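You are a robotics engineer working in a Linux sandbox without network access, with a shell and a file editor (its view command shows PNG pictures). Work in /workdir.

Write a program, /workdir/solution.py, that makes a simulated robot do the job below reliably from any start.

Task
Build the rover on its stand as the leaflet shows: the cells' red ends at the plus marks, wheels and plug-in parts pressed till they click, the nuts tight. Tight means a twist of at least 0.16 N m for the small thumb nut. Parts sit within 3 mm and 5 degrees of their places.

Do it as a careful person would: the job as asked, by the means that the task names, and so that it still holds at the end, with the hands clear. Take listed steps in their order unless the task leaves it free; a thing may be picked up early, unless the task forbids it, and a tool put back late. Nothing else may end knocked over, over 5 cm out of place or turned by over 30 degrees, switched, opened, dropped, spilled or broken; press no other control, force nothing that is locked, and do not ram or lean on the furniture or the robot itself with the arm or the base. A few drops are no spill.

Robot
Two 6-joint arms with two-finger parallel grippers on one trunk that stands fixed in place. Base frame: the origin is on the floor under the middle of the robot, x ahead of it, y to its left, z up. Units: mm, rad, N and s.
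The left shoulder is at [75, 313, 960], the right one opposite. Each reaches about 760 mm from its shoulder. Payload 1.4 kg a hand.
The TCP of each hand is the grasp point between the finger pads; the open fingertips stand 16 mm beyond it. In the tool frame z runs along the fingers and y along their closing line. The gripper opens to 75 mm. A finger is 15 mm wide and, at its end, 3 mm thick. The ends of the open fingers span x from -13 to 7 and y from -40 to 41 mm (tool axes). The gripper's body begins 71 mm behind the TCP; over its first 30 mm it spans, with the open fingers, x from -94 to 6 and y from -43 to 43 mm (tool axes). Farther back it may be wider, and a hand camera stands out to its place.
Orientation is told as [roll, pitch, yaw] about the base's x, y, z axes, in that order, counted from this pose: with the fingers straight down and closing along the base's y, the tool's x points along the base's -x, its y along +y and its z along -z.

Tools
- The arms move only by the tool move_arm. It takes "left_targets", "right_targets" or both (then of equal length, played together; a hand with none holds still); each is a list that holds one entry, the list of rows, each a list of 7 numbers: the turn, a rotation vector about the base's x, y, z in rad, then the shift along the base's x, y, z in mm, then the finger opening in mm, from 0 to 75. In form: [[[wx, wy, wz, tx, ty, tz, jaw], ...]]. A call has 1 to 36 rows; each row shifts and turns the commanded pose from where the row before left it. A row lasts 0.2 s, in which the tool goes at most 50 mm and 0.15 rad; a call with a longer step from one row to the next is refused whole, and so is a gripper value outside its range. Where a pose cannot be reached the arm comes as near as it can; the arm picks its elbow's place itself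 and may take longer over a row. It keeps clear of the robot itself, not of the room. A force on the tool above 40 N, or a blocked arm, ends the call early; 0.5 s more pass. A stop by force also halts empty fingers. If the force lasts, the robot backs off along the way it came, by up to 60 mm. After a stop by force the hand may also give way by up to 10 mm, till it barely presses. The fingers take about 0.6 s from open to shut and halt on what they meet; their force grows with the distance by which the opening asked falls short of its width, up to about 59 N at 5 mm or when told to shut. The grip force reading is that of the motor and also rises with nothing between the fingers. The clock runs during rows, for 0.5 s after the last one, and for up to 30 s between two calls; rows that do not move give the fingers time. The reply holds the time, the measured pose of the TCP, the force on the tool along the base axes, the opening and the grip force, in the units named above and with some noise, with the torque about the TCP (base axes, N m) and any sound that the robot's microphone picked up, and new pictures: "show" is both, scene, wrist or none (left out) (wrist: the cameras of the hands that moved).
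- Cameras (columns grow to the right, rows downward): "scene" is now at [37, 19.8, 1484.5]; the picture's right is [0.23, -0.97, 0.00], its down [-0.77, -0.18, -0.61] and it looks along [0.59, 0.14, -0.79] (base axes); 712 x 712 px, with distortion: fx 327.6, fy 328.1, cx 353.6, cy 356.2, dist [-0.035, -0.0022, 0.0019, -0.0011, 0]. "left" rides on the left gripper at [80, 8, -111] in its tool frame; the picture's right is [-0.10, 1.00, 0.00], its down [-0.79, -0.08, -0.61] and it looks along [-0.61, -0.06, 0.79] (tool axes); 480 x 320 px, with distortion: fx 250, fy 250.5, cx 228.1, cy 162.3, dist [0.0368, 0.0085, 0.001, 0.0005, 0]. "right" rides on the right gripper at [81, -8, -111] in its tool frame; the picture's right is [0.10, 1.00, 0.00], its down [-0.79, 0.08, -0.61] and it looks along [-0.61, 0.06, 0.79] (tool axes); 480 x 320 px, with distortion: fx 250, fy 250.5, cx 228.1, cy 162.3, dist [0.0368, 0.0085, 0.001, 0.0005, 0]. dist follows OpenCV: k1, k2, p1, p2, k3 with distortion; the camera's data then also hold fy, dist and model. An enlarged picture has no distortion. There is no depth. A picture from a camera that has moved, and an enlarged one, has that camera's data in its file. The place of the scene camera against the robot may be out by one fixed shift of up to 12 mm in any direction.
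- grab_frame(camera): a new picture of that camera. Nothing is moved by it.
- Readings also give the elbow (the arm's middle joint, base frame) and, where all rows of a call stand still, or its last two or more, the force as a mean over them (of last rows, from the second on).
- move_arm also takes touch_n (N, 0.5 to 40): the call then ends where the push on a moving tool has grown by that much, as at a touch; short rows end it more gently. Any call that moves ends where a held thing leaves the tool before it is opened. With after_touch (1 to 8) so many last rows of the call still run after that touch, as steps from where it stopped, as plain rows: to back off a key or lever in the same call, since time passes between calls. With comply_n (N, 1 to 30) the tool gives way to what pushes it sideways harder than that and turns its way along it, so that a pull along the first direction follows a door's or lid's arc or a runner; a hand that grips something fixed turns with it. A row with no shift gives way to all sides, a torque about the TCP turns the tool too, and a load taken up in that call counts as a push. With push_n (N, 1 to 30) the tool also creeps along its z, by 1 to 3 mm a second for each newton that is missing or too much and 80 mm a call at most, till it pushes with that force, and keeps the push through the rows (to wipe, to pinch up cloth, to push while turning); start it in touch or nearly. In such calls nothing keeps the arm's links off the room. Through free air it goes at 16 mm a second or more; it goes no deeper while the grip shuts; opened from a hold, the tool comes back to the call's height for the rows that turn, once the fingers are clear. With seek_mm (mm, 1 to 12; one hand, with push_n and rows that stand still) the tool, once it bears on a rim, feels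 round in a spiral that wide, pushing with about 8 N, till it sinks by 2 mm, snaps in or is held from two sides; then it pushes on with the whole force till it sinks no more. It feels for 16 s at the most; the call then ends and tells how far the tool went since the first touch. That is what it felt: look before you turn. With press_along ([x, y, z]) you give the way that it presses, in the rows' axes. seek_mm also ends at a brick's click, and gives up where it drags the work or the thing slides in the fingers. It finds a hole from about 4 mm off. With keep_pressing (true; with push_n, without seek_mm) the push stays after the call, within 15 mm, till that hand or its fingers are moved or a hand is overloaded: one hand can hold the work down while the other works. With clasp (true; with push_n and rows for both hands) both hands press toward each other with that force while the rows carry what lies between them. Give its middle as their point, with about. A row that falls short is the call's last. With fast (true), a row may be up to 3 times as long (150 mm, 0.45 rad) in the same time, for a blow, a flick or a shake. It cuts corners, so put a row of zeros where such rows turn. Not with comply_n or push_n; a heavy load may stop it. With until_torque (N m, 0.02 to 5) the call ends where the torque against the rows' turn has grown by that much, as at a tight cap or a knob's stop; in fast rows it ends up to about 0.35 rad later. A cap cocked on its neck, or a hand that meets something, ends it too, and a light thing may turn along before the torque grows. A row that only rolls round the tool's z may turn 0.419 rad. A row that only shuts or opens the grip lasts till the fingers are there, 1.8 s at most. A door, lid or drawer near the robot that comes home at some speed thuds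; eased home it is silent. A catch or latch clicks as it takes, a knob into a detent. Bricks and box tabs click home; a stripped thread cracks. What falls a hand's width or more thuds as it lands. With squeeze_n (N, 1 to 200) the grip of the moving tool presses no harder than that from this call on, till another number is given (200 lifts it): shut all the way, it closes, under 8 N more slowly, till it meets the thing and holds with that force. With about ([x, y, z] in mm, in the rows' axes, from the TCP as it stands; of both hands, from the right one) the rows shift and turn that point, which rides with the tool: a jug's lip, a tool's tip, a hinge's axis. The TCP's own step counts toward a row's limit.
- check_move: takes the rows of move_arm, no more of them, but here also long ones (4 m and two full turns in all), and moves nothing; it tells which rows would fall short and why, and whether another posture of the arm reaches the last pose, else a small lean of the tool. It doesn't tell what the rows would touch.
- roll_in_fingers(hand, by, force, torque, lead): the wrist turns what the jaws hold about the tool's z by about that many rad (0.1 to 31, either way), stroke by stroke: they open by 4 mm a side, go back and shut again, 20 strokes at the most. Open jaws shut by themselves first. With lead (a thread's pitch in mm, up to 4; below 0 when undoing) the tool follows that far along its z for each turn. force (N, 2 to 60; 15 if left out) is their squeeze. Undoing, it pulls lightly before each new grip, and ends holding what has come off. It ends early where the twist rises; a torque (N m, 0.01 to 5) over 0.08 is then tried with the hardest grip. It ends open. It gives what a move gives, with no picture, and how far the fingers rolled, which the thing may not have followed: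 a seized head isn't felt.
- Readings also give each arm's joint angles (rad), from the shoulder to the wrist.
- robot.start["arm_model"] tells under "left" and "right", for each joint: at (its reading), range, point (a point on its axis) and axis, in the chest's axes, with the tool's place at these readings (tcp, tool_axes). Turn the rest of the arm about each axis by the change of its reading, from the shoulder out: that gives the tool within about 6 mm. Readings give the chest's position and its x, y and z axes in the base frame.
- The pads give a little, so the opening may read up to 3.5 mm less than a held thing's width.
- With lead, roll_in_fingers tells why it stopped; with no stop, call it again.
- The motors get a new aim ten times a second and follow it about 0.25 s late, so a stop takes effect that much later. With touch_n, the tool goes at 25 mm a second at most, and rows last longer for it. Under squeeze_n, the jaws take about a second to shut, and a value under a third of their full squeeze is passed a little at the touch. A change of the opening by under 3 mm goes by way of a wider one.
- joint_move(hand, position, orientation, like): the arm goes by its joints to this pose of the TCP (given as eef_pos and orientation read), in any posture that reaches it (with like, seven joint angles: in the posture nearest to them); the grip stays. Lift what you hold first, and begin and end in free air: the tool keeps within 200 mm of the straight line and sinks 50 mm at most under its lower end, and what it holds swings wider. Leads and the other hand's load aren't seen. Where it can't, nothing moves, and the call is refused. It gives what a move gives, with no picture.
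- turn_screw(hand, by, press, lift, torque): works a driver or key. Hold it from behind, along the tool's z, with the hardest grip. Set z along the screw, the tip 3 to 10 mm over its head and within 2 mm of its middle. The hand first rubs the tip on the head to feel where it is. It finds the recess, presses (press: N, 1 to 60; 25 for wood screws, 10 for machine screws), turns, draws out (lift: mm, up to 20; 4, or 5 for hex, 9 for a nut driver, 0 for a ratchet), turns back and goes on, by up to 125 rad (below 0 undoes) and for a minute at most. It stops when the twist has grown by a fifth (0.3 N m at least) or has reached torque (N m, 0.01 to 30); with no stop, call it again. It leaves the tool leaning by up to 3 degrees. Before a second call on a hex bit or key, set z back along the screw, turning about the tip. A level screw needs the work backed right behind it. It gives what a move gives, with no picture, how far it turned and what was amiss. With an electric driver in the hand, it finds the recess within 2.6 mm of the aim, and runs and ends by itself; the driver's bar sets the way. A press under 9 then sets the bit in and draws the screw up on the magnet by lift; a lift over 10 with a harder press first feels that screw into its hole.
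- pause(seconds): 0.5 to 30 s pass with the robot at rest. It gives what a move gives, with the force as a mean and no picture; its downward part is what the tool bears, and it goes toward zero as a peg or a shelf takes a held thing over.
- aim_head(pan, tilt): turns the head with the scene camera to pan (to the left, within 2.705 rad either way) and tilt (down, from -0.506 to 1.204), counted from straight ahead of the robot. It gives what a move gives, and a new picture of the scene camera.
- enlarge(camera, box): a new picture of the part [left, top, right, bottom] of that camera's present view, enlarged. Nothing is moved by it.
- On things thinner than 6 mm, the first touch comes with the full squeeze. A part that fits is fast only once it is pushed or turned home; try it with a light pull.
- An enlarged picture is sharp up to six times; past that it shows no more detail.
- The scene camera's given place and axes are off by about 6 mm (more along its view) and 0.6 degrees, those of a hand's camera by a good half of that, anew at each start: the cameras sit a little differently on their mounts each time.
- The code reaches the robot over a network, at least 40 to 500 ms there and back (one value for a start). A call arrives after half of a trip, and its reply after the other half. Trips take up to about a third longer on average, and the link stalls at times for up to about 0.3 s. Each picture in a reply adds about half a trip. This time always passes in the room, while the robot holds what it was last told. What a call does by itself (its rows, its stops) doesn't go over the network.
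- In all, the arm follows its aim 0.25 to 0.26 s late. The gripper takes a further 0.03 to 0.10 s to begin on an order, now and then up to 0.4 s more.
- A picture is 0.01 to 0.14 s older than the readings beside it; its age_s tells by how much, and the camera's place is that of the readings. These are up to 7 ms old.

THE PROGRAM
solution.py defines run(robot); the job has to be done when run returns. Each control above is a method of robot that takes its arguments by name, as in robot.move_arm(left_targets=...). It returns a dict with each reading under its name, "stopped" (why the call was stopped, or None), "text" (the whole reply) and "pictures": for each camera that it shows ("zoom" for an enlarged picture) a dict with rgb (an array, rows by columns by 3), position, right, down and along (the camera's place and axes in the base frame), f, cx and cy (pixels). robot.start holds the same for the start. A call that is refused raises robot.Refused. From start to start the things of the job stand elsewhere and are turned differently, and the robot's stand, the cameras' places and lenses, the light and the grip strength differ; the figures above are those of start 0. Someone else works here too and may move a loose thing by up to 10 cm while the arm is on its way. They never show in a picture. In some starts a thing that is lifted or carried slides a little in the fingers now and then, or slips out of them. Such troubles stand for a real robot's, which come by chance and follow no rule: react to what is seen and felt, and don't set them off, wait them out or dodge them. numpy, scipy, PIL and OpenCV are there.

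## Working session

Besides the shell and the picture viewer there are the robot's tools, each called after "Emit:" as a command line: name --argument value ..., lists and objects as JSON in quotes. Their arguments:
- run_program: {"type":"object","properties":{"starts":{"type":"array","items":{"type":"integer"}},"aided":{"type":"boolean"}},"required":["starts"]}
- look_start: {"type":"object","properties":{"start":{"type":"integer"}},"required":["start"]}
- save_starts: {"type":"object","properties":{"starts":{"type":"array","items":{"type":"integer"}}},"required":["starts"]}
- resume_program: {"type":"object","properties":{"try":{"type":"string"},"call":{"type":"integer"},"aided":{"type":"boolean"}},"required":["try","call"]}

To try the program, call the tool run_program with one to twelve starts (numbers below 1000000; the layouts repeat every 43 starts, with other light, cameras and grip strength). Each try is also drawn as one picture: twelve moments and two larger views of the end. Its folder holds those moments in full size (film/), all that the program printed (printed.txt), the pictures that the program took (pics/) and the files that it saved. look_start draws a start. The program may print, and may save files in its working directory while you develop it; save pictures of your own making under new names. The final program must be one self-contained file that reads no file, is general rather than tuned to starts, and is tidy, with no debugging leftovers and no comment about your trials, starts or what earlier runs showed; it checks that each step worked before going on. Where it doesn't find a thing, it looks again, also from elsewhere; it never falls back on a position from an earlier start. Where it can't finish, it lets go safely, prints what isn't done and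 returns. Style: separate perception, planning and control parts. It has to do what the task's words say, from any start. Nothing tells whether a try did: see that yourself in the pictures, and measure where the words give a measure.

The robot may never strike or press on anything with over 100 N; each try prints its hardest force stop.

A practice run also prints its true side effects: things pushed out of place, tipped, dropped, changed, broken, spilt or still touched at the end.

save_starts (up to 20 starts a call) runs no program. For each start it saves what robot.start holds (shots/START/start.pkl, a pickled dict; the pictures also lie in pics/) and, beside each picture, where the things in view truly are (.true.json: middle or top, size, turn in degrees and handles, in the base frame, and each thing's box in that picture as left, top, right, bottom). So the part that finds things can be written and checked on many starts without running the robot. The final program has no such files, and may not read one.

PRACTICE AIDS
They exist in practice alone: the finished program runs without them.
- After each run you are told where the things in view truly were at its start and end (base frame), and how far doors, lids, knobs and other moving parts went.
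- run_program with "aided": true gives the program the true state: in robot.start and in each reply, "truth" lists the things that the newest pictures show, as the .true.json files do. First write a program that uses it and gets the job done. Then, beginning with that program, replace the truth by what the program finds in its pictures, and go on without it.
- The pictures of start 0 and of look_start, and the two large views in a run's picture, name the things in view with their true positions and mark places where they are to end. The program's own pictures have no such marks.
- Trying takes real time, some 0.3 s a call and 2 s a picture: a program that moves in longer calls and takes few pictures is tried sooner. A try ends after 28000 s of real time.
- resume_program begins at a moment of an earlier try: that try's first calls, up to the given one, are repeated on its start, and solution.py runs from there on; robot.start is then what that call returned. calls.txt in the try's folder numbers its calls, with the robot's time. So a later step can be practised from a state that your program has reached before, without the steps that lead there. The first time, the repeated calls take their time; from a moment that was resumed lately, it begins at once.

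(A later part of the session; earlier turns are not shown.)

```bash
cd /workdir; cat src/g_plan.py
```

```text
from f_eyes import *


# ======================================================================
# Planning: which hand takes a part, how, and along which way
# ======================================================================

def lattice(corners, pace):
    """Points that cover a quadrilateral."""
    a, b, c, d = np.asarray(corners, float)
    u, v = (np.linspace(0, 1, int(max(length(p), length(q)) / pace) + 2) for p, q in ((b - a, c - d), (d - a, c - b)))
    u, v = u[:, None, None], v[None, :, None]
    return ((1 - u) * (1 - v) * a + u * (1 - v) * b + u * v * c + (1 - u) * v * d).reshape(-1, 3)


def block_skin(x0, x1, y0, y1, z0, z1, pace):
    ring = [(x0, y0), (x1, y0), (x1, y1), (x0, y1)]
    sides = [[(*a, z0), (*b, z0), (*b, z1), (*a, z1)] for a, b in zip(ring, ring[1:] + ring[:1])]
    return np.vstack([lattice(face, pace) for face in sides + [[(*p, z1) for p in ring]]])


@functools.cache
def hand_skin():
    """Points on the shut hand, how each moves as the jaws open, and the gap that it should keep from things."""
    finger = np.vstack([lattice([(a[1], a[k], a[0]), (a[2], a[k], a[0]), (b[2], b[k], b[0]), (b[1], b[k], b[0])], 5 if b[0] > -20 else 12)
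                        for a, b in zip(FINGER_SECTIONS, FINGER_SECTIONS[1:]) for k in (3, 4)])
    rigid = np.vstack([block_skin(-94, 6, -43, 43, -100, -70, 16), block_skin(-94, 25, -50, 50, -200, -105, 30),
                       block_skin(20, 96, -24, 24, -135, -97, 16)])
    points = np.vstack([finger, finger * [1, -1, 1], rigid])
    opening = np.repeat([0.5, -0.5, 0], [len(finger), len(finger), len(rigid)])[:, None] * Y
    return points, opening, np.interp(-points[:, 2], [-10, 70], [2.5, 8])


def hand_points(opening):
    points, slide, _ = hand_skin()
    return points + slide * np.asarray(opening)[..., None, None]


class Terrain:
    """A map of the heights on the bench and of the robot's own chest, in cells of 1 mm."""

    GAPS, HALF = (0, 1, 2, 3, 5, 8, 16), np.array([340, 620])
    CHEST = Body(Shape([box(-200, 172, -445, 445, 0, 850, None)]), np.eye(4))

    def __init__(self, bench, without=()):
        self.corner = bench.chassis.pose[:2, 3] - self.HALF
        heights = np.full(2 * self.HALF, bench.level, np.float32)
        for body in bench.bodies([bench.mat, *without]) + bench.obstacles + [self.CHEST]:
            points, planes = apply(body.pose, body.shape.points), body.shape.planes @ inverse(body.pose)
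            for (a, b), (c, d) in zip(body.shape.point_ranges, body.shape.face_ranges):
                self.raise_to(heights, points[a:b], planes[c:d])
        self.maps = {}
        for gap in range(self.GAPS[-1] + 1):
            if gap in self.GAPS:
                self.maps[gap] = heights
            heights = cv2.dilate(heights, cv2.getStructuringElement(cv2.MORPH_RECT if gap % 2 else cv2.MORPH_CROSS, (3, 3)))

    def raise_to(self, heights, points, planes):
        """Raise the map to the upper side of a convex solid."""
        flat = points[:, :2] - self.corner
        low, high = (np.clip(v, 0, heights.shape).astype(int) for v in (flat.min(axis=0), flat.max(axis=0) + 2))
        if np.all(high > low):
            inside = cv2.fillConvexPoly(np.zeros(high - low, np.uint8), cv2.convexHull(np.int32((flat - low)[:, ::-1] * 16)), 1, shift=4)
            x, y = (np.arange(a, b) + c for a, b, c in zip(low, high, self.corner))
            top = np.full(inside.shape, points[:, 2].max())
            for a, b, c, d in planes[planes[:, 2] > 0.2]:
                top = np.minimum(top, -(a * x[:, None] + b * y + d) / c)
            window = heights[low[0]:high[0], low[1]:high[1]]
            np.maximum(window, top, out=window, where=inside > 0, casting="unsafe")

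    def heights(self, points, gap):
        """The greatest heights within a gap round some points."""
        x, y = (np.clip((points[..., k] - self.corner[k] + 0.5).astype(int), 0, 2 * self.HALF[k] - 1) for k in (0, 1))
        return self.maps[gap][x, y]

    def clearance(self, points):
        """How far, up to 8 mm, each point is from the things on the bench."""
        clear = np.full(points.shape[:-1], 8.0)
        near = points[..., 2] < self.heights(points, 8) + 8
        close = points[near]
        clear[near] = np.max([np.minimum(gap, close[:, 2] - self.heights(close, gap)) for gap in self.GAPS[:-1]], axis=0)
        return clear

    def headroom(self, points):
        """How far some points stand above all that is near them."""
        return (points[..., 2] - self.heights(points, 16)).min(axis=-1)


class Grasps:
    """Ways to hold a kind of part: the tool's pose in the part's frame, the width and a cost for each.

    turns are the turns that map the part onto itself; those that turn it over cost a little.
    """

    def __init__(self, kind, tools, widths, costs):
        self.tools, self.widths, self.costs = np.array(tools), np.array(widths), np.array(costs)
        spins = [np.eye(3)] if kind.axis is None else [turn(kind.axis * a) for a in np.radians(np.arange(0, 360, 10))]
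        self.turns = np.array([pose(axes=twin @ spin) for twin in kind.twins for spin in spins])
        self.turn_costs = (0 if kind is SPACER else 0.8) * (np.arange(len(self.turns)) >= len(spins))


@functools.cache
def grasps_of(kind):
    """All the grasps in which the fingers meet a part only with their pads."""
    found, shape = [], kind.shape
    for point, closing, width, cost in kind.pinches:
        skin = hand_points(width + 1.5)
        skin = skin[skin[:, 2] > -110]
        lengthwise = kind.axis is not None and abs(closing @ kind.axis) > 0.9
        start = -X if closing[2] > 0.9 else unit(np.cross(closing, np.cross(closing, Z)))
        pitches = np.radians(np.arange(-45, 46, 15) if lengthwise else np.arange(0, 360, 7.5))
        signs = (1, -1) if kind.axis is None or lengthwise else (1,)
        for pitch, sign, (bite, loss) in itertools.product(pitches, signs, kind.bites):
            along = turn(closing * pitch) @ start
            tool = pose(point - bite * along, np.c_[np.cross(sign * closing, along), sign * closing, along])
            points = apply(tool, skin)
            points = points[np.linalg.norm(points - kind.middle, axis=1) < kind.radius + 1]
            depth = np.maximum.reduceat(points @ shape.planes[:, :3].T + shape.planes[:, 3], [a for a, _ in shape.face_ranges], axis=1)
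            if depth.min(initial=1) > 0.2:
                found.append((tool, width, cost + loss))
    return Grasps(kind, *zip(*found))


def posture_costs(arm, tools, entry=Z):
    """Best are joints far from their stops, fingers that point down and close level, and a camera that looks down."""
    costs = np.full(tools.shape[:-2], np.inf)
    downward = (tools[..., 2, 2] < -0.5) & (np.abs(tools[..., 2, 1]) < 0.65)
    T = tools[downward]
    away = T.copy()
    away[:, :3, 3] += 20 * entry + 45 * Z
    q = arm.calibration.joints(T)
    margin = np.minimum(arm.linkage.margin(q), arm.linkage.margin(arm.calibration.joints(away)))
    view = -(T[:, 2, :3] @ arm.mount[:3, 2])
    cost = (0.6 * np.maximum(0.16 / np.maximum(margin, 0.03) - 1, 0) + 4 * np.maximum(q[:, 2] - 2.5, 0) + 1.5 * (1 + T[:, 2, 2])
            + 6 * T[:, 2, 1] ** 2 + 3 * np.maximum(0.6 - view, 0))
    for tool, loss in arm.shunned:
        alike = np.sum(T[:, :3, :3] * tool[:3, :3], axis=(1, 2)) > 2.94
        cost[alike & (np.linalg.norm(T[:, :3, 3] - tool[:3, 3], axis=1) < 15)] += loss
    costs[downward] = np.where(margin > 0.03, cost, np.inf)
    return costs


def crowding(tools, openings, terrain):
    """A cost for how near the hand comes to things at each of some poses."""
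    costs = np.zeros(len(tools))
    for k in range(0, len(tools), 100):
        T = tools[k:k + 100]
        points = hand_points(openings[k:k + 100]) @ np.swapaxes(T[:, :3, :3], 1, 2) + T[:, None, :3, 3]
        share = (terrain.clearance(points) / hand_skin()[2]).min(axis=1, initial=1)
        costs[k:k + 100] = np.where(share > 0.3, 6 * (1 - share) ** 2, np.inf)
    return costs


class Stance:
    """The best way for one arm to have each grasp on a part at one pose.

    It is worked out lazily: costs holds lower bounds until work_out has been called for a grasp.
    """

    PLAY = ((6.0, 0.0), (4.0, 0.2), (2.5, 0.6))

    def __init__(self, arm, grasps, at, terrain, entry=Z, releasing=False):
        self.arm, self.grasps, self.terrain, self.entry, self.releasing = arm, grasps, terrain, entry, releasing
        self.turned = at @ grasps.turns
        self.postures = posture_costs(arm, self.turned[None] @ grasps.tools[:, None], entry) + grasps.turn_costs
        self.costs = self.postures.min(axis=1)
        self.done = ~np.isfinite(self.costs)
        self.spins, self.openings = np.zeros(len(self.costs), int), np.zeros(len(self.costs))

    def work_out(self, chosen):
        chosen = chosen[~self.done[chosen]]
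        self.costs[chosen], self.done[chosen] = np.inf, True
        for spins, (play, loss) in itertools.product(np.argsort(self.postures[chosen], axis=1).T, self.PLAY):
            hopeful = self.postures[chosen, spins] + loss < self.costs[chosen] - 0.1
            if hopeful.any():
                k, spin = chosen[hopeful], spins[hopeful]
                opening = np.minimum(self.grasps.widths[k] + 2 * play * (0.7 if self.releasing else 1), WIDEST_JAW)
                costs = self.postures[k, spin] + loss + crowding(self.turned[spin] @ self.grasps.tools[k], opening, self.terrain)
                better = costs < self.costs[k]
                self.costs[k[better]], self.openings[k[better]], self.spins[k[better]] = costs[better], opening[better], spin[better]


def cheapest(stances):
    """The cost and the number of the grasp that serves best in all of some stances."""
    while True:
        costs = stances[0].grasps.costs + sum(s.costs for s in stances)
        order = np.argsort(costs)
        if not np.isfinite(costs[order[0]]) or all(s.done[order[0]] for s in stances):
            return costs[order[0]], order[0]
        for stance in stances:
            stance.work_out(order[~stance.done[order] & np.isfinite(costs[order])][:12])


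class Carry:
    """The cheapest way to take a part from one pose to another with one grasp, given a stance for each arm at both."""

    def __init__(self, takes, leaves):
        (self.cost, k), take, leave = min(((cheapest(pair), *pair) for pair in zip(takes, leaves)), key=lambda c: c[0][0])
        self.arm, self.entry, self.grasp, self.width = take.arm, leave.entry, take.grasps.tools[k], take.grasps.widths[k]
        self.start, self.opening, self.take_cost = take.turned[take.spins[k]], take.openings[k], take.costs[k]
        self.goal, self.release, self.leave_cost = leave.turned[leave.spins[k]], leave.openings[k], leave.costs[k]
        self.part = self.seat = None

    def tool(self, way, aside=(0, 0), spin=0.0):
        """The tool's pose when the part is some way short of its goal, and maybe a little aside and spun."""
        across = unit(X - self.entry * self.entry[0])
        shift = way * self.entry + aside[0] * across + aside[1] * np.cross(self.entry, across)
        return nudged(self.goal, np.r_[spin * self.entry, shift]) @ inverse(self.arm.hold)

    def way_left(self):
        return (self.arm.pose @ self.arm.hold - self.goal)[:3, 3] @ self.entry


class Stroke:
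    """The best clockwise turn that an arm can give a nut on its post with one of some grasps."""

    STEP, LONGEST, OPENING = np.radians(5), 32, 32.0

    def __init__(self, arm, at, tools, losses, terrain):
        spins = np.array([at @ pose(axes=rot_z(-a)) for a in np.arange(72) * self.STEP])
        tools, losses = tools[(at @ tools)[:, 2, 2] < -0.5], losses[(at @ tools)[:, 2, 2] < -0.5]
        T = spins[None] @ tools[:, None]
        costs = posture_costs(arm, T)
        open_ = costs < 3.5
        cramped = crowding(T[open_], np.full(open_.sum(), self.OPENING), terrain)
        costs[open_] += np.where(cramped < 1.5, cramped, np.inf)
        costs[~open_] = np.inf
        worst = np.maximum.accumulate([np.roll(costs, -n, axis=1) for n in range(self.LONGEST + 1)])
        totals = 0.5 * worst + losses[:, None] + 30 / (np.arange(self.LONGEST + 1)[:, None, None] + 0.5)
        self.arm, self.cost = arm, totals.min(initial=np.inf)
        if np.isfinite(self.cost):
            n, k, spin = np.unravel_index(totals.argmin(), totals.shape)
            self.angle, self.start, self.grasp = n * self.STEP, spins[spin], tools[k]

    def tool(self, angle, height):
        """The tool's pose when it has turned by an angle, with the nut at some height over its seat."""
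        return shifted(self.start, height * Z) @ pose(axes=rot_z(-angle)) @ self.grasp

    def height(self, nut):
        return (nut.pose - self.start)[2, 3]

    def path(self, angles, heights, pace):
        n = int(abs(angles[1] - angles[0]) / pace) + 1
        return [self.arm.calibration.joints(self.tool(*at)) for at in np.linspace(*np.transpose([angles, heights]), n + 1)[1:]]


class Planner:
    """Chooses the next carry for a seat: straight there if it can, else to a better place on the bench."""

    REGRASP = 4.0

    def __init__(self, bench, arms):
        self.bench, self.arms = bench, arms

    def stances(self, kind, at, terrain, **options):
        return [Stance(arm, grasps_of(kind), at, terrain, **options) for arm in self.arms]

    def next_carry(self, seat):
        kind, chassis = seat.kind, self.bench.chassis.pose
        parts = self.bench.loose(kind)
        seats = [s for s in STEPS[STEPS.index(seat):] if s.kind is kind and self.bench.mounted(s) is None][:len(parts)]
        takes = [self.stances(kind, p.pose, Terrain(self.bench, [p])) for p in parts]
        terrain = Terrain(self.bench, parts)
        leaves = [self.stances(kind, chassis @ s.pose, terrain, entry=chassis[:3, :3] @ s.entry, releasing=True) for s in seats]
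        carries = [[Carry(take, leave) for take in takes] for leave in leaves]
        order = min(itertools.permutations(range(len(parts)), len(seats)), key=lambda order: 0.01 * self.way(parts[order[0]], seat)
                    * (kind is not SPACER) + sum(min(row[k].cost, 12) for row, k in zip(carries, order)))
        k = next((k for k in order if self.way(parts[k], seat) < 15), order[0])
        carry = carries[0][k]
        carry.seat = seat
        least = min(cheapest([s])[0] for s in leaves[0]) + min(cheapest([s])[0] for s in takes[k])
        if not np.isfinite(least):
            raise Trouble(f"no hand can get at the {kind.name} or its place")
        if carry.cost > least + self.REGRASP:
            carry = min(carry, self.detour(parts[k], takes[k], leaves[0]), key=lambda c: c.cost)
        if not np.isfinite(carry.cost):
            raise Trouble(f"no way is found to bring the {kind.name} to its place")
        carry.part = parts[k]
        return carry

    def way(self, part, seat):
        return length(part.pose[:3, 3] - (self.bench.chassis.pose @ seat.pose)[:3, 3])

    def free_places(self, part, terrain):
        """Level places with room round them, in easy reach of the left, both or the right arm."""
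        bench, room = self.bench, part.kind.radius + 14
        x0, y0 = bench.chassis.pose[:2, 3]
        spots = np.array([(x, y, 0) for x in np.arange(bench.front + room + 10, x0 + 130, 10) for y in np.arange(y0 - 480, y0 + 480, 10)])
        ring = np.array([(r * np.cos(a), r * np.sin(a), 0) for r in np.linspace(0, room, 5) for a in np.arange(12) * np.pi / 6])
        heights = terrain.heights(spots[:, None] + ring, 5)
        spots[:, 2] = heights.max(axis=1)
        spots = spots[(np.ptp(heights, axis=1) < 1) & (spots[:, 2] < bench.level + BOARD_HEIGHT + 1)]
        cramped = np.clip(terrain.heights(spots[:, None] + 3 * ring, 16) - spots[:, 2:], 0, 40).mean(axis=1)
        return [spots[np.argmin(np.hypot(spots[:, 0] - 400, spots[:, 1] - y) + 8 * cramped)] for y in (260, 0, -260)] if len(spots) else []

    def resting_poses(self, part, terrain):
        """Poses in which a part can be put down at the free places."""
        kind = part.kind
        for place, rest in itertools.product(self.free_places(part, terrain), resting_turns(kind)):
            upright = kind.axis is not None and abs(rest[2] @ kind.axis) > 0.99
            if rest[2, 2] > 0.99 or kind is SPACER or part.pose[2, 2] < 0.8:
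                for yaw in [0] if upright else np.radians(np.arange(0, 360 if len(kind.twins) == 1 else 180, 45)):
                    axes = rot_z(yaw) @ rest
                    yield pose(place - axes @ kind.middle - Z * ((kind.shape.points - kind.middle) @ axes[2]).min(), axes)

    def detour(self, part, takes, leaves):
        """The first carry of the cheapest chain that rests the part once or twice on its way."""
        terrain = Terrain(self.bench, [part])
        stops = [self.stances(part.kind, at, terrain) for at in self.resting_poses(part, terrain)]
        carries = [Carry(takes, stop) for stop in stops]
        onward = np.array([Carry(stop, leaves).cost for stop in stops])
        totals = np.array([c.cost for c in carries]) + self.REGRASP + onward
        for k in np.argsort([c.cost for c in carries])[:8]:
            for later in np.argsort(onward)[:6]:
                ends = carries[k].cost + 2 * self.REGRASP + onward[later]
                if ends < totals.min():
                    totals[k] = min(totals[k], ends + Carry(stops[k], stops[later]).cost)
        for carry, total in zip(carries, totals):
            carry.cost = total
        return min(carries, key=lambda c: c.cost, default=Carry(takes, leaves))

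    def confirm(self, carry):
        """Tell whether a carry is still good, now that its part has been seen from near."""
        part = carry.part
        tool = part.pose @ carry.grasp
        cost = posture_costs(carry.arm, tool[None]) + crowding(tool[None], np.array([carry.opening]), Terrain(self.bench, [part]))
        return is_near(tool, carry.start @ carry.grasp, 15, 17) and cost[0] < carry.take_cost + 1.5

    def in_place(self, part, seat):
        """Tell whether a part that need not click lies in a seat already."""
        goal = self.bench.chassis.pose @ seat.pose
        return not seat.kind.push and is_near(turned_like(part.kind, part.pose, goal), goal, 2, 4)

    def held(self, arm):
        return Grasps(arm.load.kind, [inverse(arm.hold)], [arm.held_width + 0.5], [0])

    def adjust(self, carry):
        """Bring a carry into line with how its part sits in the fingers; tell whether it can still be done."""
        arm = carry.arm
        stance = Stance(arm, self.held(arm), carry.goal, Terrain(self.bench, [arm.load]), carry.entry, releasing=True)
        if np.isfinite(cheapest([stance])[0]):
            carry.goal, carry.release = stance.turned[stance.spins[0]], stance.openings[0]
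            return True
        return is_near(carry.tool(0), carry.goal @ carry.grasp, 3.5, 4)

    def set_down(self, carry):
        """Turn a carry into one that rests its part on the bench; tell whether a place is found."""
        arm = carry.arm
        terrain = Terrain(self.bench, [arm.load])
        stances = [Stance(arm, self.held(arm), at, terrain) for at in self.resting_poses(arm.load, terrain)]
        stance = min(stances, key=lambda s: cheapest([s])[0], default=None)
        if stance is None or not np.isfinite(stance.costs[0]):
            return False
        carry.seat, carry.entry, carry.goal, carry.release = None, Z, stance.turned[stance.spins[0]], stance.openings[0]
        return True

    def first_turn(self, carry):
        """Spin the goal of a nut so that the hand can go on to turn it; returns the angle by which it can."""
        arm = carry.arm
        over = pose(axes=NUT.twins[int(carry.goal[2, 2] < 0)])
        stroke = Stroke(arm, self.bench.chassis.pose @ carry.seat.pose, inverse(arm.hold @ over)[None], np.zeros(1),
                        Terrain(self.bench, [arm.load]))
        if not np.isfinite(stroke.cost):
            return 0.0
        carry.goal = stroke.start @ over
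        return stroke.angle

    def stroke(self, nut):
        at, terrain, grasps = self.bench.chassis.pose @ nut.seat.pose, Terrain(self.bench, [nut]), grasps_of(NUT)
        firm = grasps.costs < 0.8
        stroke = min((Stroke(arm, at, grasps.tools[firm], grasps.costs[firm], terrain) for arm in self.arms), key=lambda s: s.cost)
        if not np.isfinite(stroke.cost) or stroke.angle < 0.3:
            raise Trouble("no hand can turn the nut")
        return stroke

    def practice_postures(self, arm):
        """Unlike postures over the bench, each with an opening, in which an arm can learn its errors."""
        side = -arm.linkage.sign
        for x, y, z, roll, pitch, opening in ((-130, 90, 130, 0, 0.15, 75), (-60, 170, 110, 0.9, 0.1, 45), (-70, 60, 90, -0.7, 0.45, 30)):
            place = self.bench.chassis.pose[:3, 3] + (x, side * y, z)
            out = place[:2] - arm.linkage.base[:2]
            axes = rot_z(np.arctan2(out[1], out[0])) @ rot_y(np.pi - pitch) @ rot_z(side * roll)
            while arm.linkage.margin(arm.calibration.joints(pose(place, axes))) < 0.1 and length(place[:2] - arm.linkage.base[:2]) > 300:
                place[:2] -= 10 * unit(out)
            yield arm.calibration.joints(pose(place, axes)), opening

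    def lookouts(self, near):
        """Arms and tool poses from which the hands' cameras cover the bench, beginning near some place."""
        middle, terrain = np.r_[self.bench.chassis.pose[:2, 3], self.bench.level], Terrain(self.bench)
        places = [middle + (x, y, 0) for x in (-90, 90) for y in (-400, -200, 0, 200, 400)]
        axes = [pose(axes=rot_z(yaw) @ rot_y(np.pi + lean) @ rot_z(roll))
                for yaw, lean, roll in itertools.product(np.arange(12) * np.pi / 6, (0, 0.3, 0.6), np.arange(12) * np.pi / 6)]
        for place in sorted(places, key=lambda p: length((p - near)[:2])):
            rated = []
            for arm in self.arms:
                tools = pose(place) @ np.array(axes) @ pose(-apply(arm.mount, (0, -50, 250)))
                costs = posture_costs(arm, tools) + 3 * tools[:, 2, :3] @ arm.mount[:3, 2]
                rated += [(costs[k], arm, tools[k]) for k in np.argsort(costs)[:40]
                          if np.isfinite(costs[k]) and terrain.headroom(apply(tools[k], hand_points(WIDEST_JAW))) > 25]
            if rated:
                yield min(rated, key=lambda r: r[0])[1:]


def parking(arm):
    return arm.linkage.joints(pose((230, -480 * arm.linkage.sign, 1020), rot_y(np.pi)))


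def carried_points(arm, opening=None):
    """Points on the hand and on what it holds, in the tool frame."""
    points = hand_points(arm.width if opening is None else opening)
    return points if arm.load is None else np.vstack([points, apply(arm.hold, arm.load.shape.points)])


def above(arm, tool, terrain, least, room=18):
    """A pose at least some way over a tool pose, at which the hand and its load stand clear of the bench."""
    for rise in np.arange(least, least + 100, 4):
        lifted = shifted(tool, rise * Z)
        if terrain.headroom(apply(lifted, carried_points(arm))) > room:
            return lifted
    return shifted(tool, (least + 30) * Z)


def route(arm, goal, terrain):
    """Joint angles that lead to a posture over everything on the bench."""
    points, best = carried_points(arm, max(arm.width, arm.jaw)), None
    for lift, fold in ((0, 0), (0.05, 0), (0.1, 0), (0.17, 0.03), (0.26, 0.08), (0.4, 0.25), (0.6, 0.5)):
        up = np.array([0, -lift, fold, 0, 0, 0])
        path = arm.sweep(arm.q + up) + arm.sweep(goal + up, arm.q + up) + arm.sweep(goal, goal + up) if lift else arm.sweep(goal)
        room = np.array([terrain.headroom(apply(arm.calibration.tool(q), points)) for q in [arm.q] + path])
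        steps = np.arange(len(room))
        wanted = np.minimum(np.minimum(room[0] - 3 + 5 * steps, room[-1] - 3 + 5 * steps[::-1]), 35)
        shortfall = np.max(wanted - room)
        if best is None or shortfall < best[0]:
            best = shortfall, path, room.min() - min(room[0], room[-1], 8)
        if shortfall <= 0:
            break
    if best[2] < -4:
        raise Trouble("no free way is found for the arm")
    return best[1]


def way_out(tool):
    """The direction nearest to straight up in which open fingers slide off a part."""
    return unit(Z - tool[2, 1] * tool[:3, 1])
```

```bash
cd /workdir; cat src/f_eyes.py; cat dev/rig.py dev/use.sh
```

```text
from e_arm import *


# ======================================================================
# Perception: looking with the hands' cameras
# ======================================================================

def spun_like(kind, at, like):
    """The pose of a part, spun about its axis if it is round, so that it comes nearest to another pose."""
    if kind.axis is None:
        return at
    tilt = Rotation.align_vectors([at[:3, :3] @ kind.axis], [like[:3, :3] @ kind.axis])[0].as_matrix()
    return pose(at[:3, 3], tilt @ like[:3, :3])


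def turned_like(kind, at, like):
    """Of the poses in which a part fills the same space, the one that is nearest to another pose."""
    return min((spun_like(kind, at @ pose(axes=twin), like) for twin in kind.twins), key=lambda T: length(difference(T, like)[:3]))


def is_near(at, goal, way, degrees):
    miss = difference(at, goal)
    return length(miss[3:]) < way and length(miss[:3]) < np.radians(degrees)


def hand_bodies(arm, frame, riding, weight=0):
    """The fingers and the palm; frame is the tool's pose."""
    return [Body(FINGERS[s], frame @ pose((0, s * arm.width / 2, 0)), riding=riding, weight=weight)
            for s in (1, -1)] + [Body(PALM, frame, riding=riding, weight=0)]


class Sight:
    """What a hand's camera shows now, with an enlargement round one part. It also teaches the arm where it is."""

    def __init__(self, arm, bench, part=None):
        self.arm, self.bench, self.part = arm, bench, part
        if arm.load is not None:
            arm.load.pose = arm.pose @ arm.hold
        self.views = [self.picture(arm.robot.grab_frame(camera=arm.name), arm.name)]
        if part is not None:
            self.enlarge(part)
        arm.calibration.arrive(arm.q)
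        self.hand = hand_bodies(arm, inverse(arm.mount), True)
        self.sure = self.place_camera()
        self.camera = arm.pose @ arm.mount

    def picture(self, reply, name):
        self.arm.read(reply)
        return View(reply["pictures"][name])

    def enlarge(self, part):
        seen = apply(inverse(self.arm.pose @ self.arm.mount) @ part.pose, part.shape.points)
        pixels, size = self.views[0].pixels(seen), self.views[0].size
        span = size * np.clip(np.max((np.ptp(pixels, axis=0) + 50) / size), 0.33, 0.6)
        corner = np.clip((pixels.min(axis=0) + pixels.max(axis=0) - span) / 2, 0, size - span)
        reply = self.arm.robot.enlarge(camera=self.arm.name, box=[int(v) for v in (*corner, *(corner + span))])
        self.views[1:] = [self.picture(reply, "zoom")]

    def place_camera(self):
        """Fit the camera to the known things; tell whether they bear it out."""
        arm, bench = self.arm, self.bench
        guess = arm.pose @ arm.mount
        bodies = [Body(b.shape, b.pose, weight=b.weight) for b in bench.fixtures()] + self.hand
        bodies += [Body(p.shape, p.pose, weight=0 if p is self.part or p.rough else 0.5) for p in bench.parts if p is not arm.load]
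        if arm.load is not None:
            bodies.append(Body(arm.load.shape, inverse(arm.mount) @ arm.hold, riding=True, weight=0))
        for looseness in (0, 5):
            arm.calibration.loosen(looseness)
            expected = arm.calibration.spread(arm.q, guess[:3, 3])
            reach = 1.8 * self.views[0].f * np.sqrt(np.trace(expected[:3, :3]) + np.trace(expected[3:, 3:]) / 200 ** 2)
            coarse = Fit(self.views[:1], guess, expected, bodies)
            coarse.slide(np.clip(reach, 10, 45)).refine((16, 12, 6) if reach > 16 else (8, 4))
            fit = Fit(self.views, guess, expected, bodies)
            fit.eye.pose = coarse.camera
            fit.refine((5, 3, 2))
            if fit.eye.support > 0.45 and fit.eye.count > 40:
                note("  look", arm.name[0], difference(fit.camera, guess), fit.eye.support, fit.eye.count)
                arm.calibration.learn(arm.q, arm.mount, fit.camera, fit.eye.doubt)
                return True
        note("  look FAILED", arm.name[0], difference(fit.camera, guess), fit.eye.support, fit.eye.count)
        return False

    def fit(self, at, freedom, reaches=(8, 4)):
        """The part's body, fitted from a pose within some freedom."""
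        kind = self.part.kind
        body = Body(kind.shape, at, freedom)
        bodies = [body] + hiding(self.bench.bodies([self.part]), apply(at, kind.middle), 120) + self.hand
        fit = Fit(self.views, self.camera, None, bodies)
        Fit(self.views[:1], self.camera, None, bodies).refine(reaches)
        fit.refine((6, 4, 3, 2))
        body.pose = spun_like(kind, body.pose, at)
        return body

    def search(self):
        """A search in this view, for which the part in question is not on the bench."""
        bench = copy.copy(self.bench)
        bench.parts = [p for p in bench.parts if p is not self.part]
        return Search(self.views[0], self.camera, bench, self.hand)


class Eyes:
    """Keeps the bench, the held parts and the arms' calibrations up to date."""

    BACKDROP = Shape([box(-3000, 3000, -3000, 3000, 1000, 1001, (125, 120, 100), plain=True, shiny=True)])

    def __init__(self, robot):
        self.survey = Survey(robot)
        self.bench, view = self.survey.run()
        Search(view, self.survey.camera, self.bench).complete()

    def review(self):
        """Go over the bench again with the head's camera."""
        view = self.survey.again(self.bench)
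        Search(view, self.survey.camera, self.bench).complete()

    def look(self, arm, part=None):
        return Sight(arm, self.bench, part)

    def scan(self, arm):
        """Look with a hand's camera for the parts that the bench lacks."""
        sight = self.look(arm)
        if sight.sure:
            Search(sight.views[0], sight.camera, self.bench, sight.hand).complete()

    def find_mount(self, arm, doubt):
        """Tell from the fingers where the camera sits on the hand; returns the doubt that is left."""
        view = View(arm.robot.grab_frame(camera=arm.name)["pictures"][arm.name])
        bodies = hand_bodies(arm, np.eye(4), False, 1) + [Body(self.BACKDROP, arm.mount, weight=0)]
        fit = Fit([view], arm.mount, doubt, bodies).refine((20, 12, 6, 3))
        if fit.eye.support < 0.5:
            return doubt
        arm.mount = fit.camera
        return 2 * fit.eye.doubt

    def locate(self, arm, part):
        """Note how a loose part lies, searching round its last place if need be."""
        sight = self.look(arm, part)
        readings = [(sight.fit(part.pose, part.freedom), part.level)]
        if part.rough or readings[0][0].support < 0.6:
            others = sight.search().candidates(part.kind, lambda place: length((place - part.middle)[:2]) < 140)[:5]
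            if others and length(others[0].middle - part.middle) > 12:
                sight.enlarge(others[0])
            readings += [(sight.fit(p.pose, p.freedom), p.level) for p in others]
        body, level = max(readings, key=lambda r: r[0].support + 0.06 * r[1] + 0.03 * (r is readings[0]))
        note("locate", part.kind.name, difference(body.pose, part.pose), level, [round(r[0].support, 2) for r in readings], body.count)
        if body.support < (0.5 if part.rough else 0.4):
            self.bench.lose(part)
            raise Trouble(f"the {part.kind.name} is not where it was")
        part.pose, part.level, part.rough = turned_like(part.kind, body.pose, part.pose), level, False

    def see_grasped(self, arm, part):
        """Note how a part sits in the fingers that have just shut on it."""
        freedom = spread((1.5, 1.5, 2), (1.5, 1.5, 0.4)) if part.level else spread(4, 1.5)
        body = self.look(arm, part).fit(part.pose, freedom)
        note("grasped", difference(body.pose, part.pose), body.support, body.count)
        if body.support > 0.3:
            part.pose = body.pose
        arm.load, arm.hold, arm.held_width = part, inverse(arm.pose) @ part.pose, arm.width

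    def see_load(self, arm):
        """Note where the hand and its load are; the load may have slid or swung between the pads."""
        sight = self.look(arm, arm.load)
        if not sight.sure:
            raise Trouble(f"the {arm.name} hand's camera does not make out the bench")
        kind, at = arm.load.kind, arm.pose @ arm.hold
        body = sight.fit(at, spread(0.6, 0.35))
        change = difference(body.pose, at)
        if body.support < 0.6 or length(change[3:]) > 0.7 or length(change[:3]) > 0.025:
            pinch, freedom = apply(arm.pose, PINCH_POINT), spread((1.5, 8, 1.5), (3, 0.4, 3), arm.pose)
            swings = [pose(pinch, turn(arm.pose[:3, 1] * a)) @ pose(-pinch) for a in (0, -0.25, 0.25)[:1 if body.support > 0.6 else 3]]
            slid = max((sight.fit(swing @ at, freedom, (16, 8, 4)) for swing in swings), key=lambda b: b.support)
            note("  slid?", change, body.support, difference(slid.pose, at), slid.support)
            if slid.support > body.support - 0.02:
                body = slid
        note("hold", difference(inverse(arm.pose) @ body.pose, arm.hold), body.support, body.count)
        if body.support < 0.3 and body.count > 30:
            raise Trouble(f"the {kind.name} is not made out in the fingers")
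        arm.load.pose, arm.hold = body.pose, inverse(arm.pose) @ body.pose

    def see_left(self, arm, part):
        """Tell whether a part lies where the hand has left it."""
        body = self.look(arm, part).fit(part.pose, spread(1.5, (1, 1, 0.5)))
        note("left", difference(body.pose, part.pose), body.support, body.count)
        return body.support > 0.35 and is_near(body.pose, part.pose, 2.8, 4.5)

    def see_nut(self, arm, nut):
        """Note how high a nut stands on its post."""
        body = self.look(arm, nut).fit(nut.pose, spread((1, 1, 0), (0.3, 0.3, 1.5)))
        note("nut", difference(body.pose, self.bench.chassis.pose @ nut.seat.pose)[3:], body.support)
        if body.support > 0.4:
            nut.pose = shifted(nut.pose, Z * (body.pose - nut.pose)[2, 3])
"""Development harness: call log and data for offline overlays."""
import sys,os,pickle,time,re,builtins,traceback
from h_work import *
import h_work, f_eyes
class Logged:
    def __init__(s,robot): s.r=robot; s.start=robot.start; s.Refused=robot.Refused; s.n=0; s.t=0; s.pic=3
    def __getattr__(s,name):
        f=getattr(s.r,name)
        def call(**k):
            r=f(**k); s.n+=1; s.t=r.get('t',s.t); s.pic+=len(r.get('pictures') or ())
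            known=r'^(t|stops so far|\w+ joints allow a turn.*|left_\S+|right_\S+|left_joint angles|right_joint angles|left_mean force|right_mean force|chest position|chest axes|head pan, tilt):'
            extra=[l for l in r['text'].split('\n') if l.strip() and not re.match(known,l) and 'every row is in reach' not in l] if name not in('grab_frame','enlarge','aim_head') else []
            t=' | '.join(extra).replace('the force on the tool changed by as much as was asked; the commanded pose now lies on the row\'s line, as far along as the tool got','touch').replace('; the commanded pose is now the measured one','')
            if extra or r.get('stopped'): LOG.write(f"   [{s.n} {name} {({a:b for a,b in k.items() if 'targets' not in a and a not in('show','squeeze_n')}) or ''}] {t[:400]}\n"); LOG.flush()
            return r
        return call
def fmt(x):
    if isinstance(x,Carry):
        c=x; a,b=c.start@c.grasp,c.goal@c.grasp; d=lambda T:(int(np.degrees(np.arccos(min(1,-T[2,2])))),int(np.degrees(np.arcsin(T[2,1]))),int(np.degrees(np.arcsin(-T[2,:3]@c.arm.mount[:3,2]))),round(float(c.arm.linkage.margin(c.arm.calibration.joints(T))),2))
        return f"{c.arm.name} cost {c.cost:.1f} w{c.width:.0f} +{c.opening-c.width:.0f} +{c.release-c.width:.0f} {d(a)} {d(b)} from {c.start[:3,3].round()}"+('' if c.seat else f' -> {c.goal[:3,3].round()}')
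    if isinstance(x,np.ndarray):
        if x.shape==(6,): return '<'+' '.join(f'{v:.1f}' for v in np.degrees(x[:3]))+' | '+' '.join(f'{v:.1f}' for v in x[3:])+'>'
        return '['+' '.join(f'{v:.1f}' for v in x.ravel())+']'
    return f'{x:.2f}' if isinstance(x,(float,np.floating)) else str(x)
ROBOT=None; LOG=None; T0=time.time()
def note(*a): LOG.write(f'{ROBOT.n} '+' '.join(map(fmt,a))+'\n'); LOG.flush()
def stamp(label): note('===',label,'t',int(ROBOT.t),'cpu',int(time.process_time()),'real',int(time.time()-T0))
def state(bench):
    return dict(chassis=bench.chassis.pose,front=bench.front,trays=[([t.shape for t in TRAYS].index(b.shape),b.pose) for b in bench.trays],
                obstacles=[b.shape.solids[0].points for b in bench.obstacles],parts=[(p.kind.name,p.pose,p.seat and p.seat.name,p.level,p.rough) for p in bench.parts])
def install(robot):
    global ROBOT,LOG
    ROBOT=Logged(robot); LOG=open('log.txt','w'); data=open('looks.pkl','wb')
    for m in list(sys.modules.values()):
        if getattr(m,'__file__',None) and m.__file__.startswith('/workdir/src'): m.note=note; m.print=lambda *a: note('!!',*a)
    def dump(**k): pickle.dump(dict(n=ROBOT.n,pic=ROBOT.pic,**k),data); data.flush()
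    place,fit,plan=Sight.place_camera,Sight.fit,Planner.next_carry
    def place_camera(self):
        arm=self.arm; before=dict(guess=arm.pose@arm.mount,expected=arm.calibration.spread(arm.q,(arm.pose@arm.mount)[:3,3]))
        ok=place(self)
        dump(what='look',arm=arm.name,q=arm.q,ok=ok,mount=arm.mount,width=arm.width,camera=arm.pose@arm.mount,views=len(self.views),bench=state(self.bench),
             part=self.bench.parts.index(self.part) if self.part in self.bench.parts else None,hold=arm.hold if arm.load is not None else None,**before)
        return ok
    def logged_fit(self,at,*a,**k):
        b=fit(self,at,*a,**k); dump(what='fit',start=at,pose=b.pose,support=b.support,count=b.count); return b
    def next_carry(self,seat):
        dump(what='plan',seat=seat.name,bench=state(self.bench),arms=[(a.q,a.mount,a.calibration.state,a.shunned) for a in self.arms]); return plan(self,seat)
    Sight.place_camera,Sight.fit,Planner.next_carry=place_camera,logged_fit,next_carry
    return ROBOT
def drive(robot,steps,upto=1e9):
    robot=install(robot)
    try:
        b=Builder(robot); stamp('surveyed'); b.prepare(); stamp('prepared'); failed=0
        for k in steps:
            try: ok=b.mount(STEPS[k])
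            except Exception:
                ok=False; LOG.write(traceback.format_exc()); print(traceback.format_exc()[-300:]); b.hands.recover(b.carry)
            stamp(STEPS[k].name+(' OK' if ok else ' FAILED'))
            if not ok: print('failed',STEPS[k].name); failed+=1
            if failed>1 or time.time()-T0>upto: break
        b.stand_clear(); stamp('end')
    except Exception: LOG.write(traceback.format_exc()); print(traceback.format_exc()[-600:])
#!/bin/bash
# usage: use.sh 'python expression in s giving the steps' [real seconds]
cat > /workdir/solution.py <<EOT
import os; os.environ['OMP_NUM_THREADS']=os.environ['OPENBLAS_NUM_THREADS']='1'
import sys; sys.path[:0]=['/workdir/dev','/workdir/src']
import rig
def run(robot):
    s=int(os.getcwd().split('start')[-1].split('/')[0].split('_')[0])
    rig.drive(robot,$1,${2:-1e9})
EOT
```

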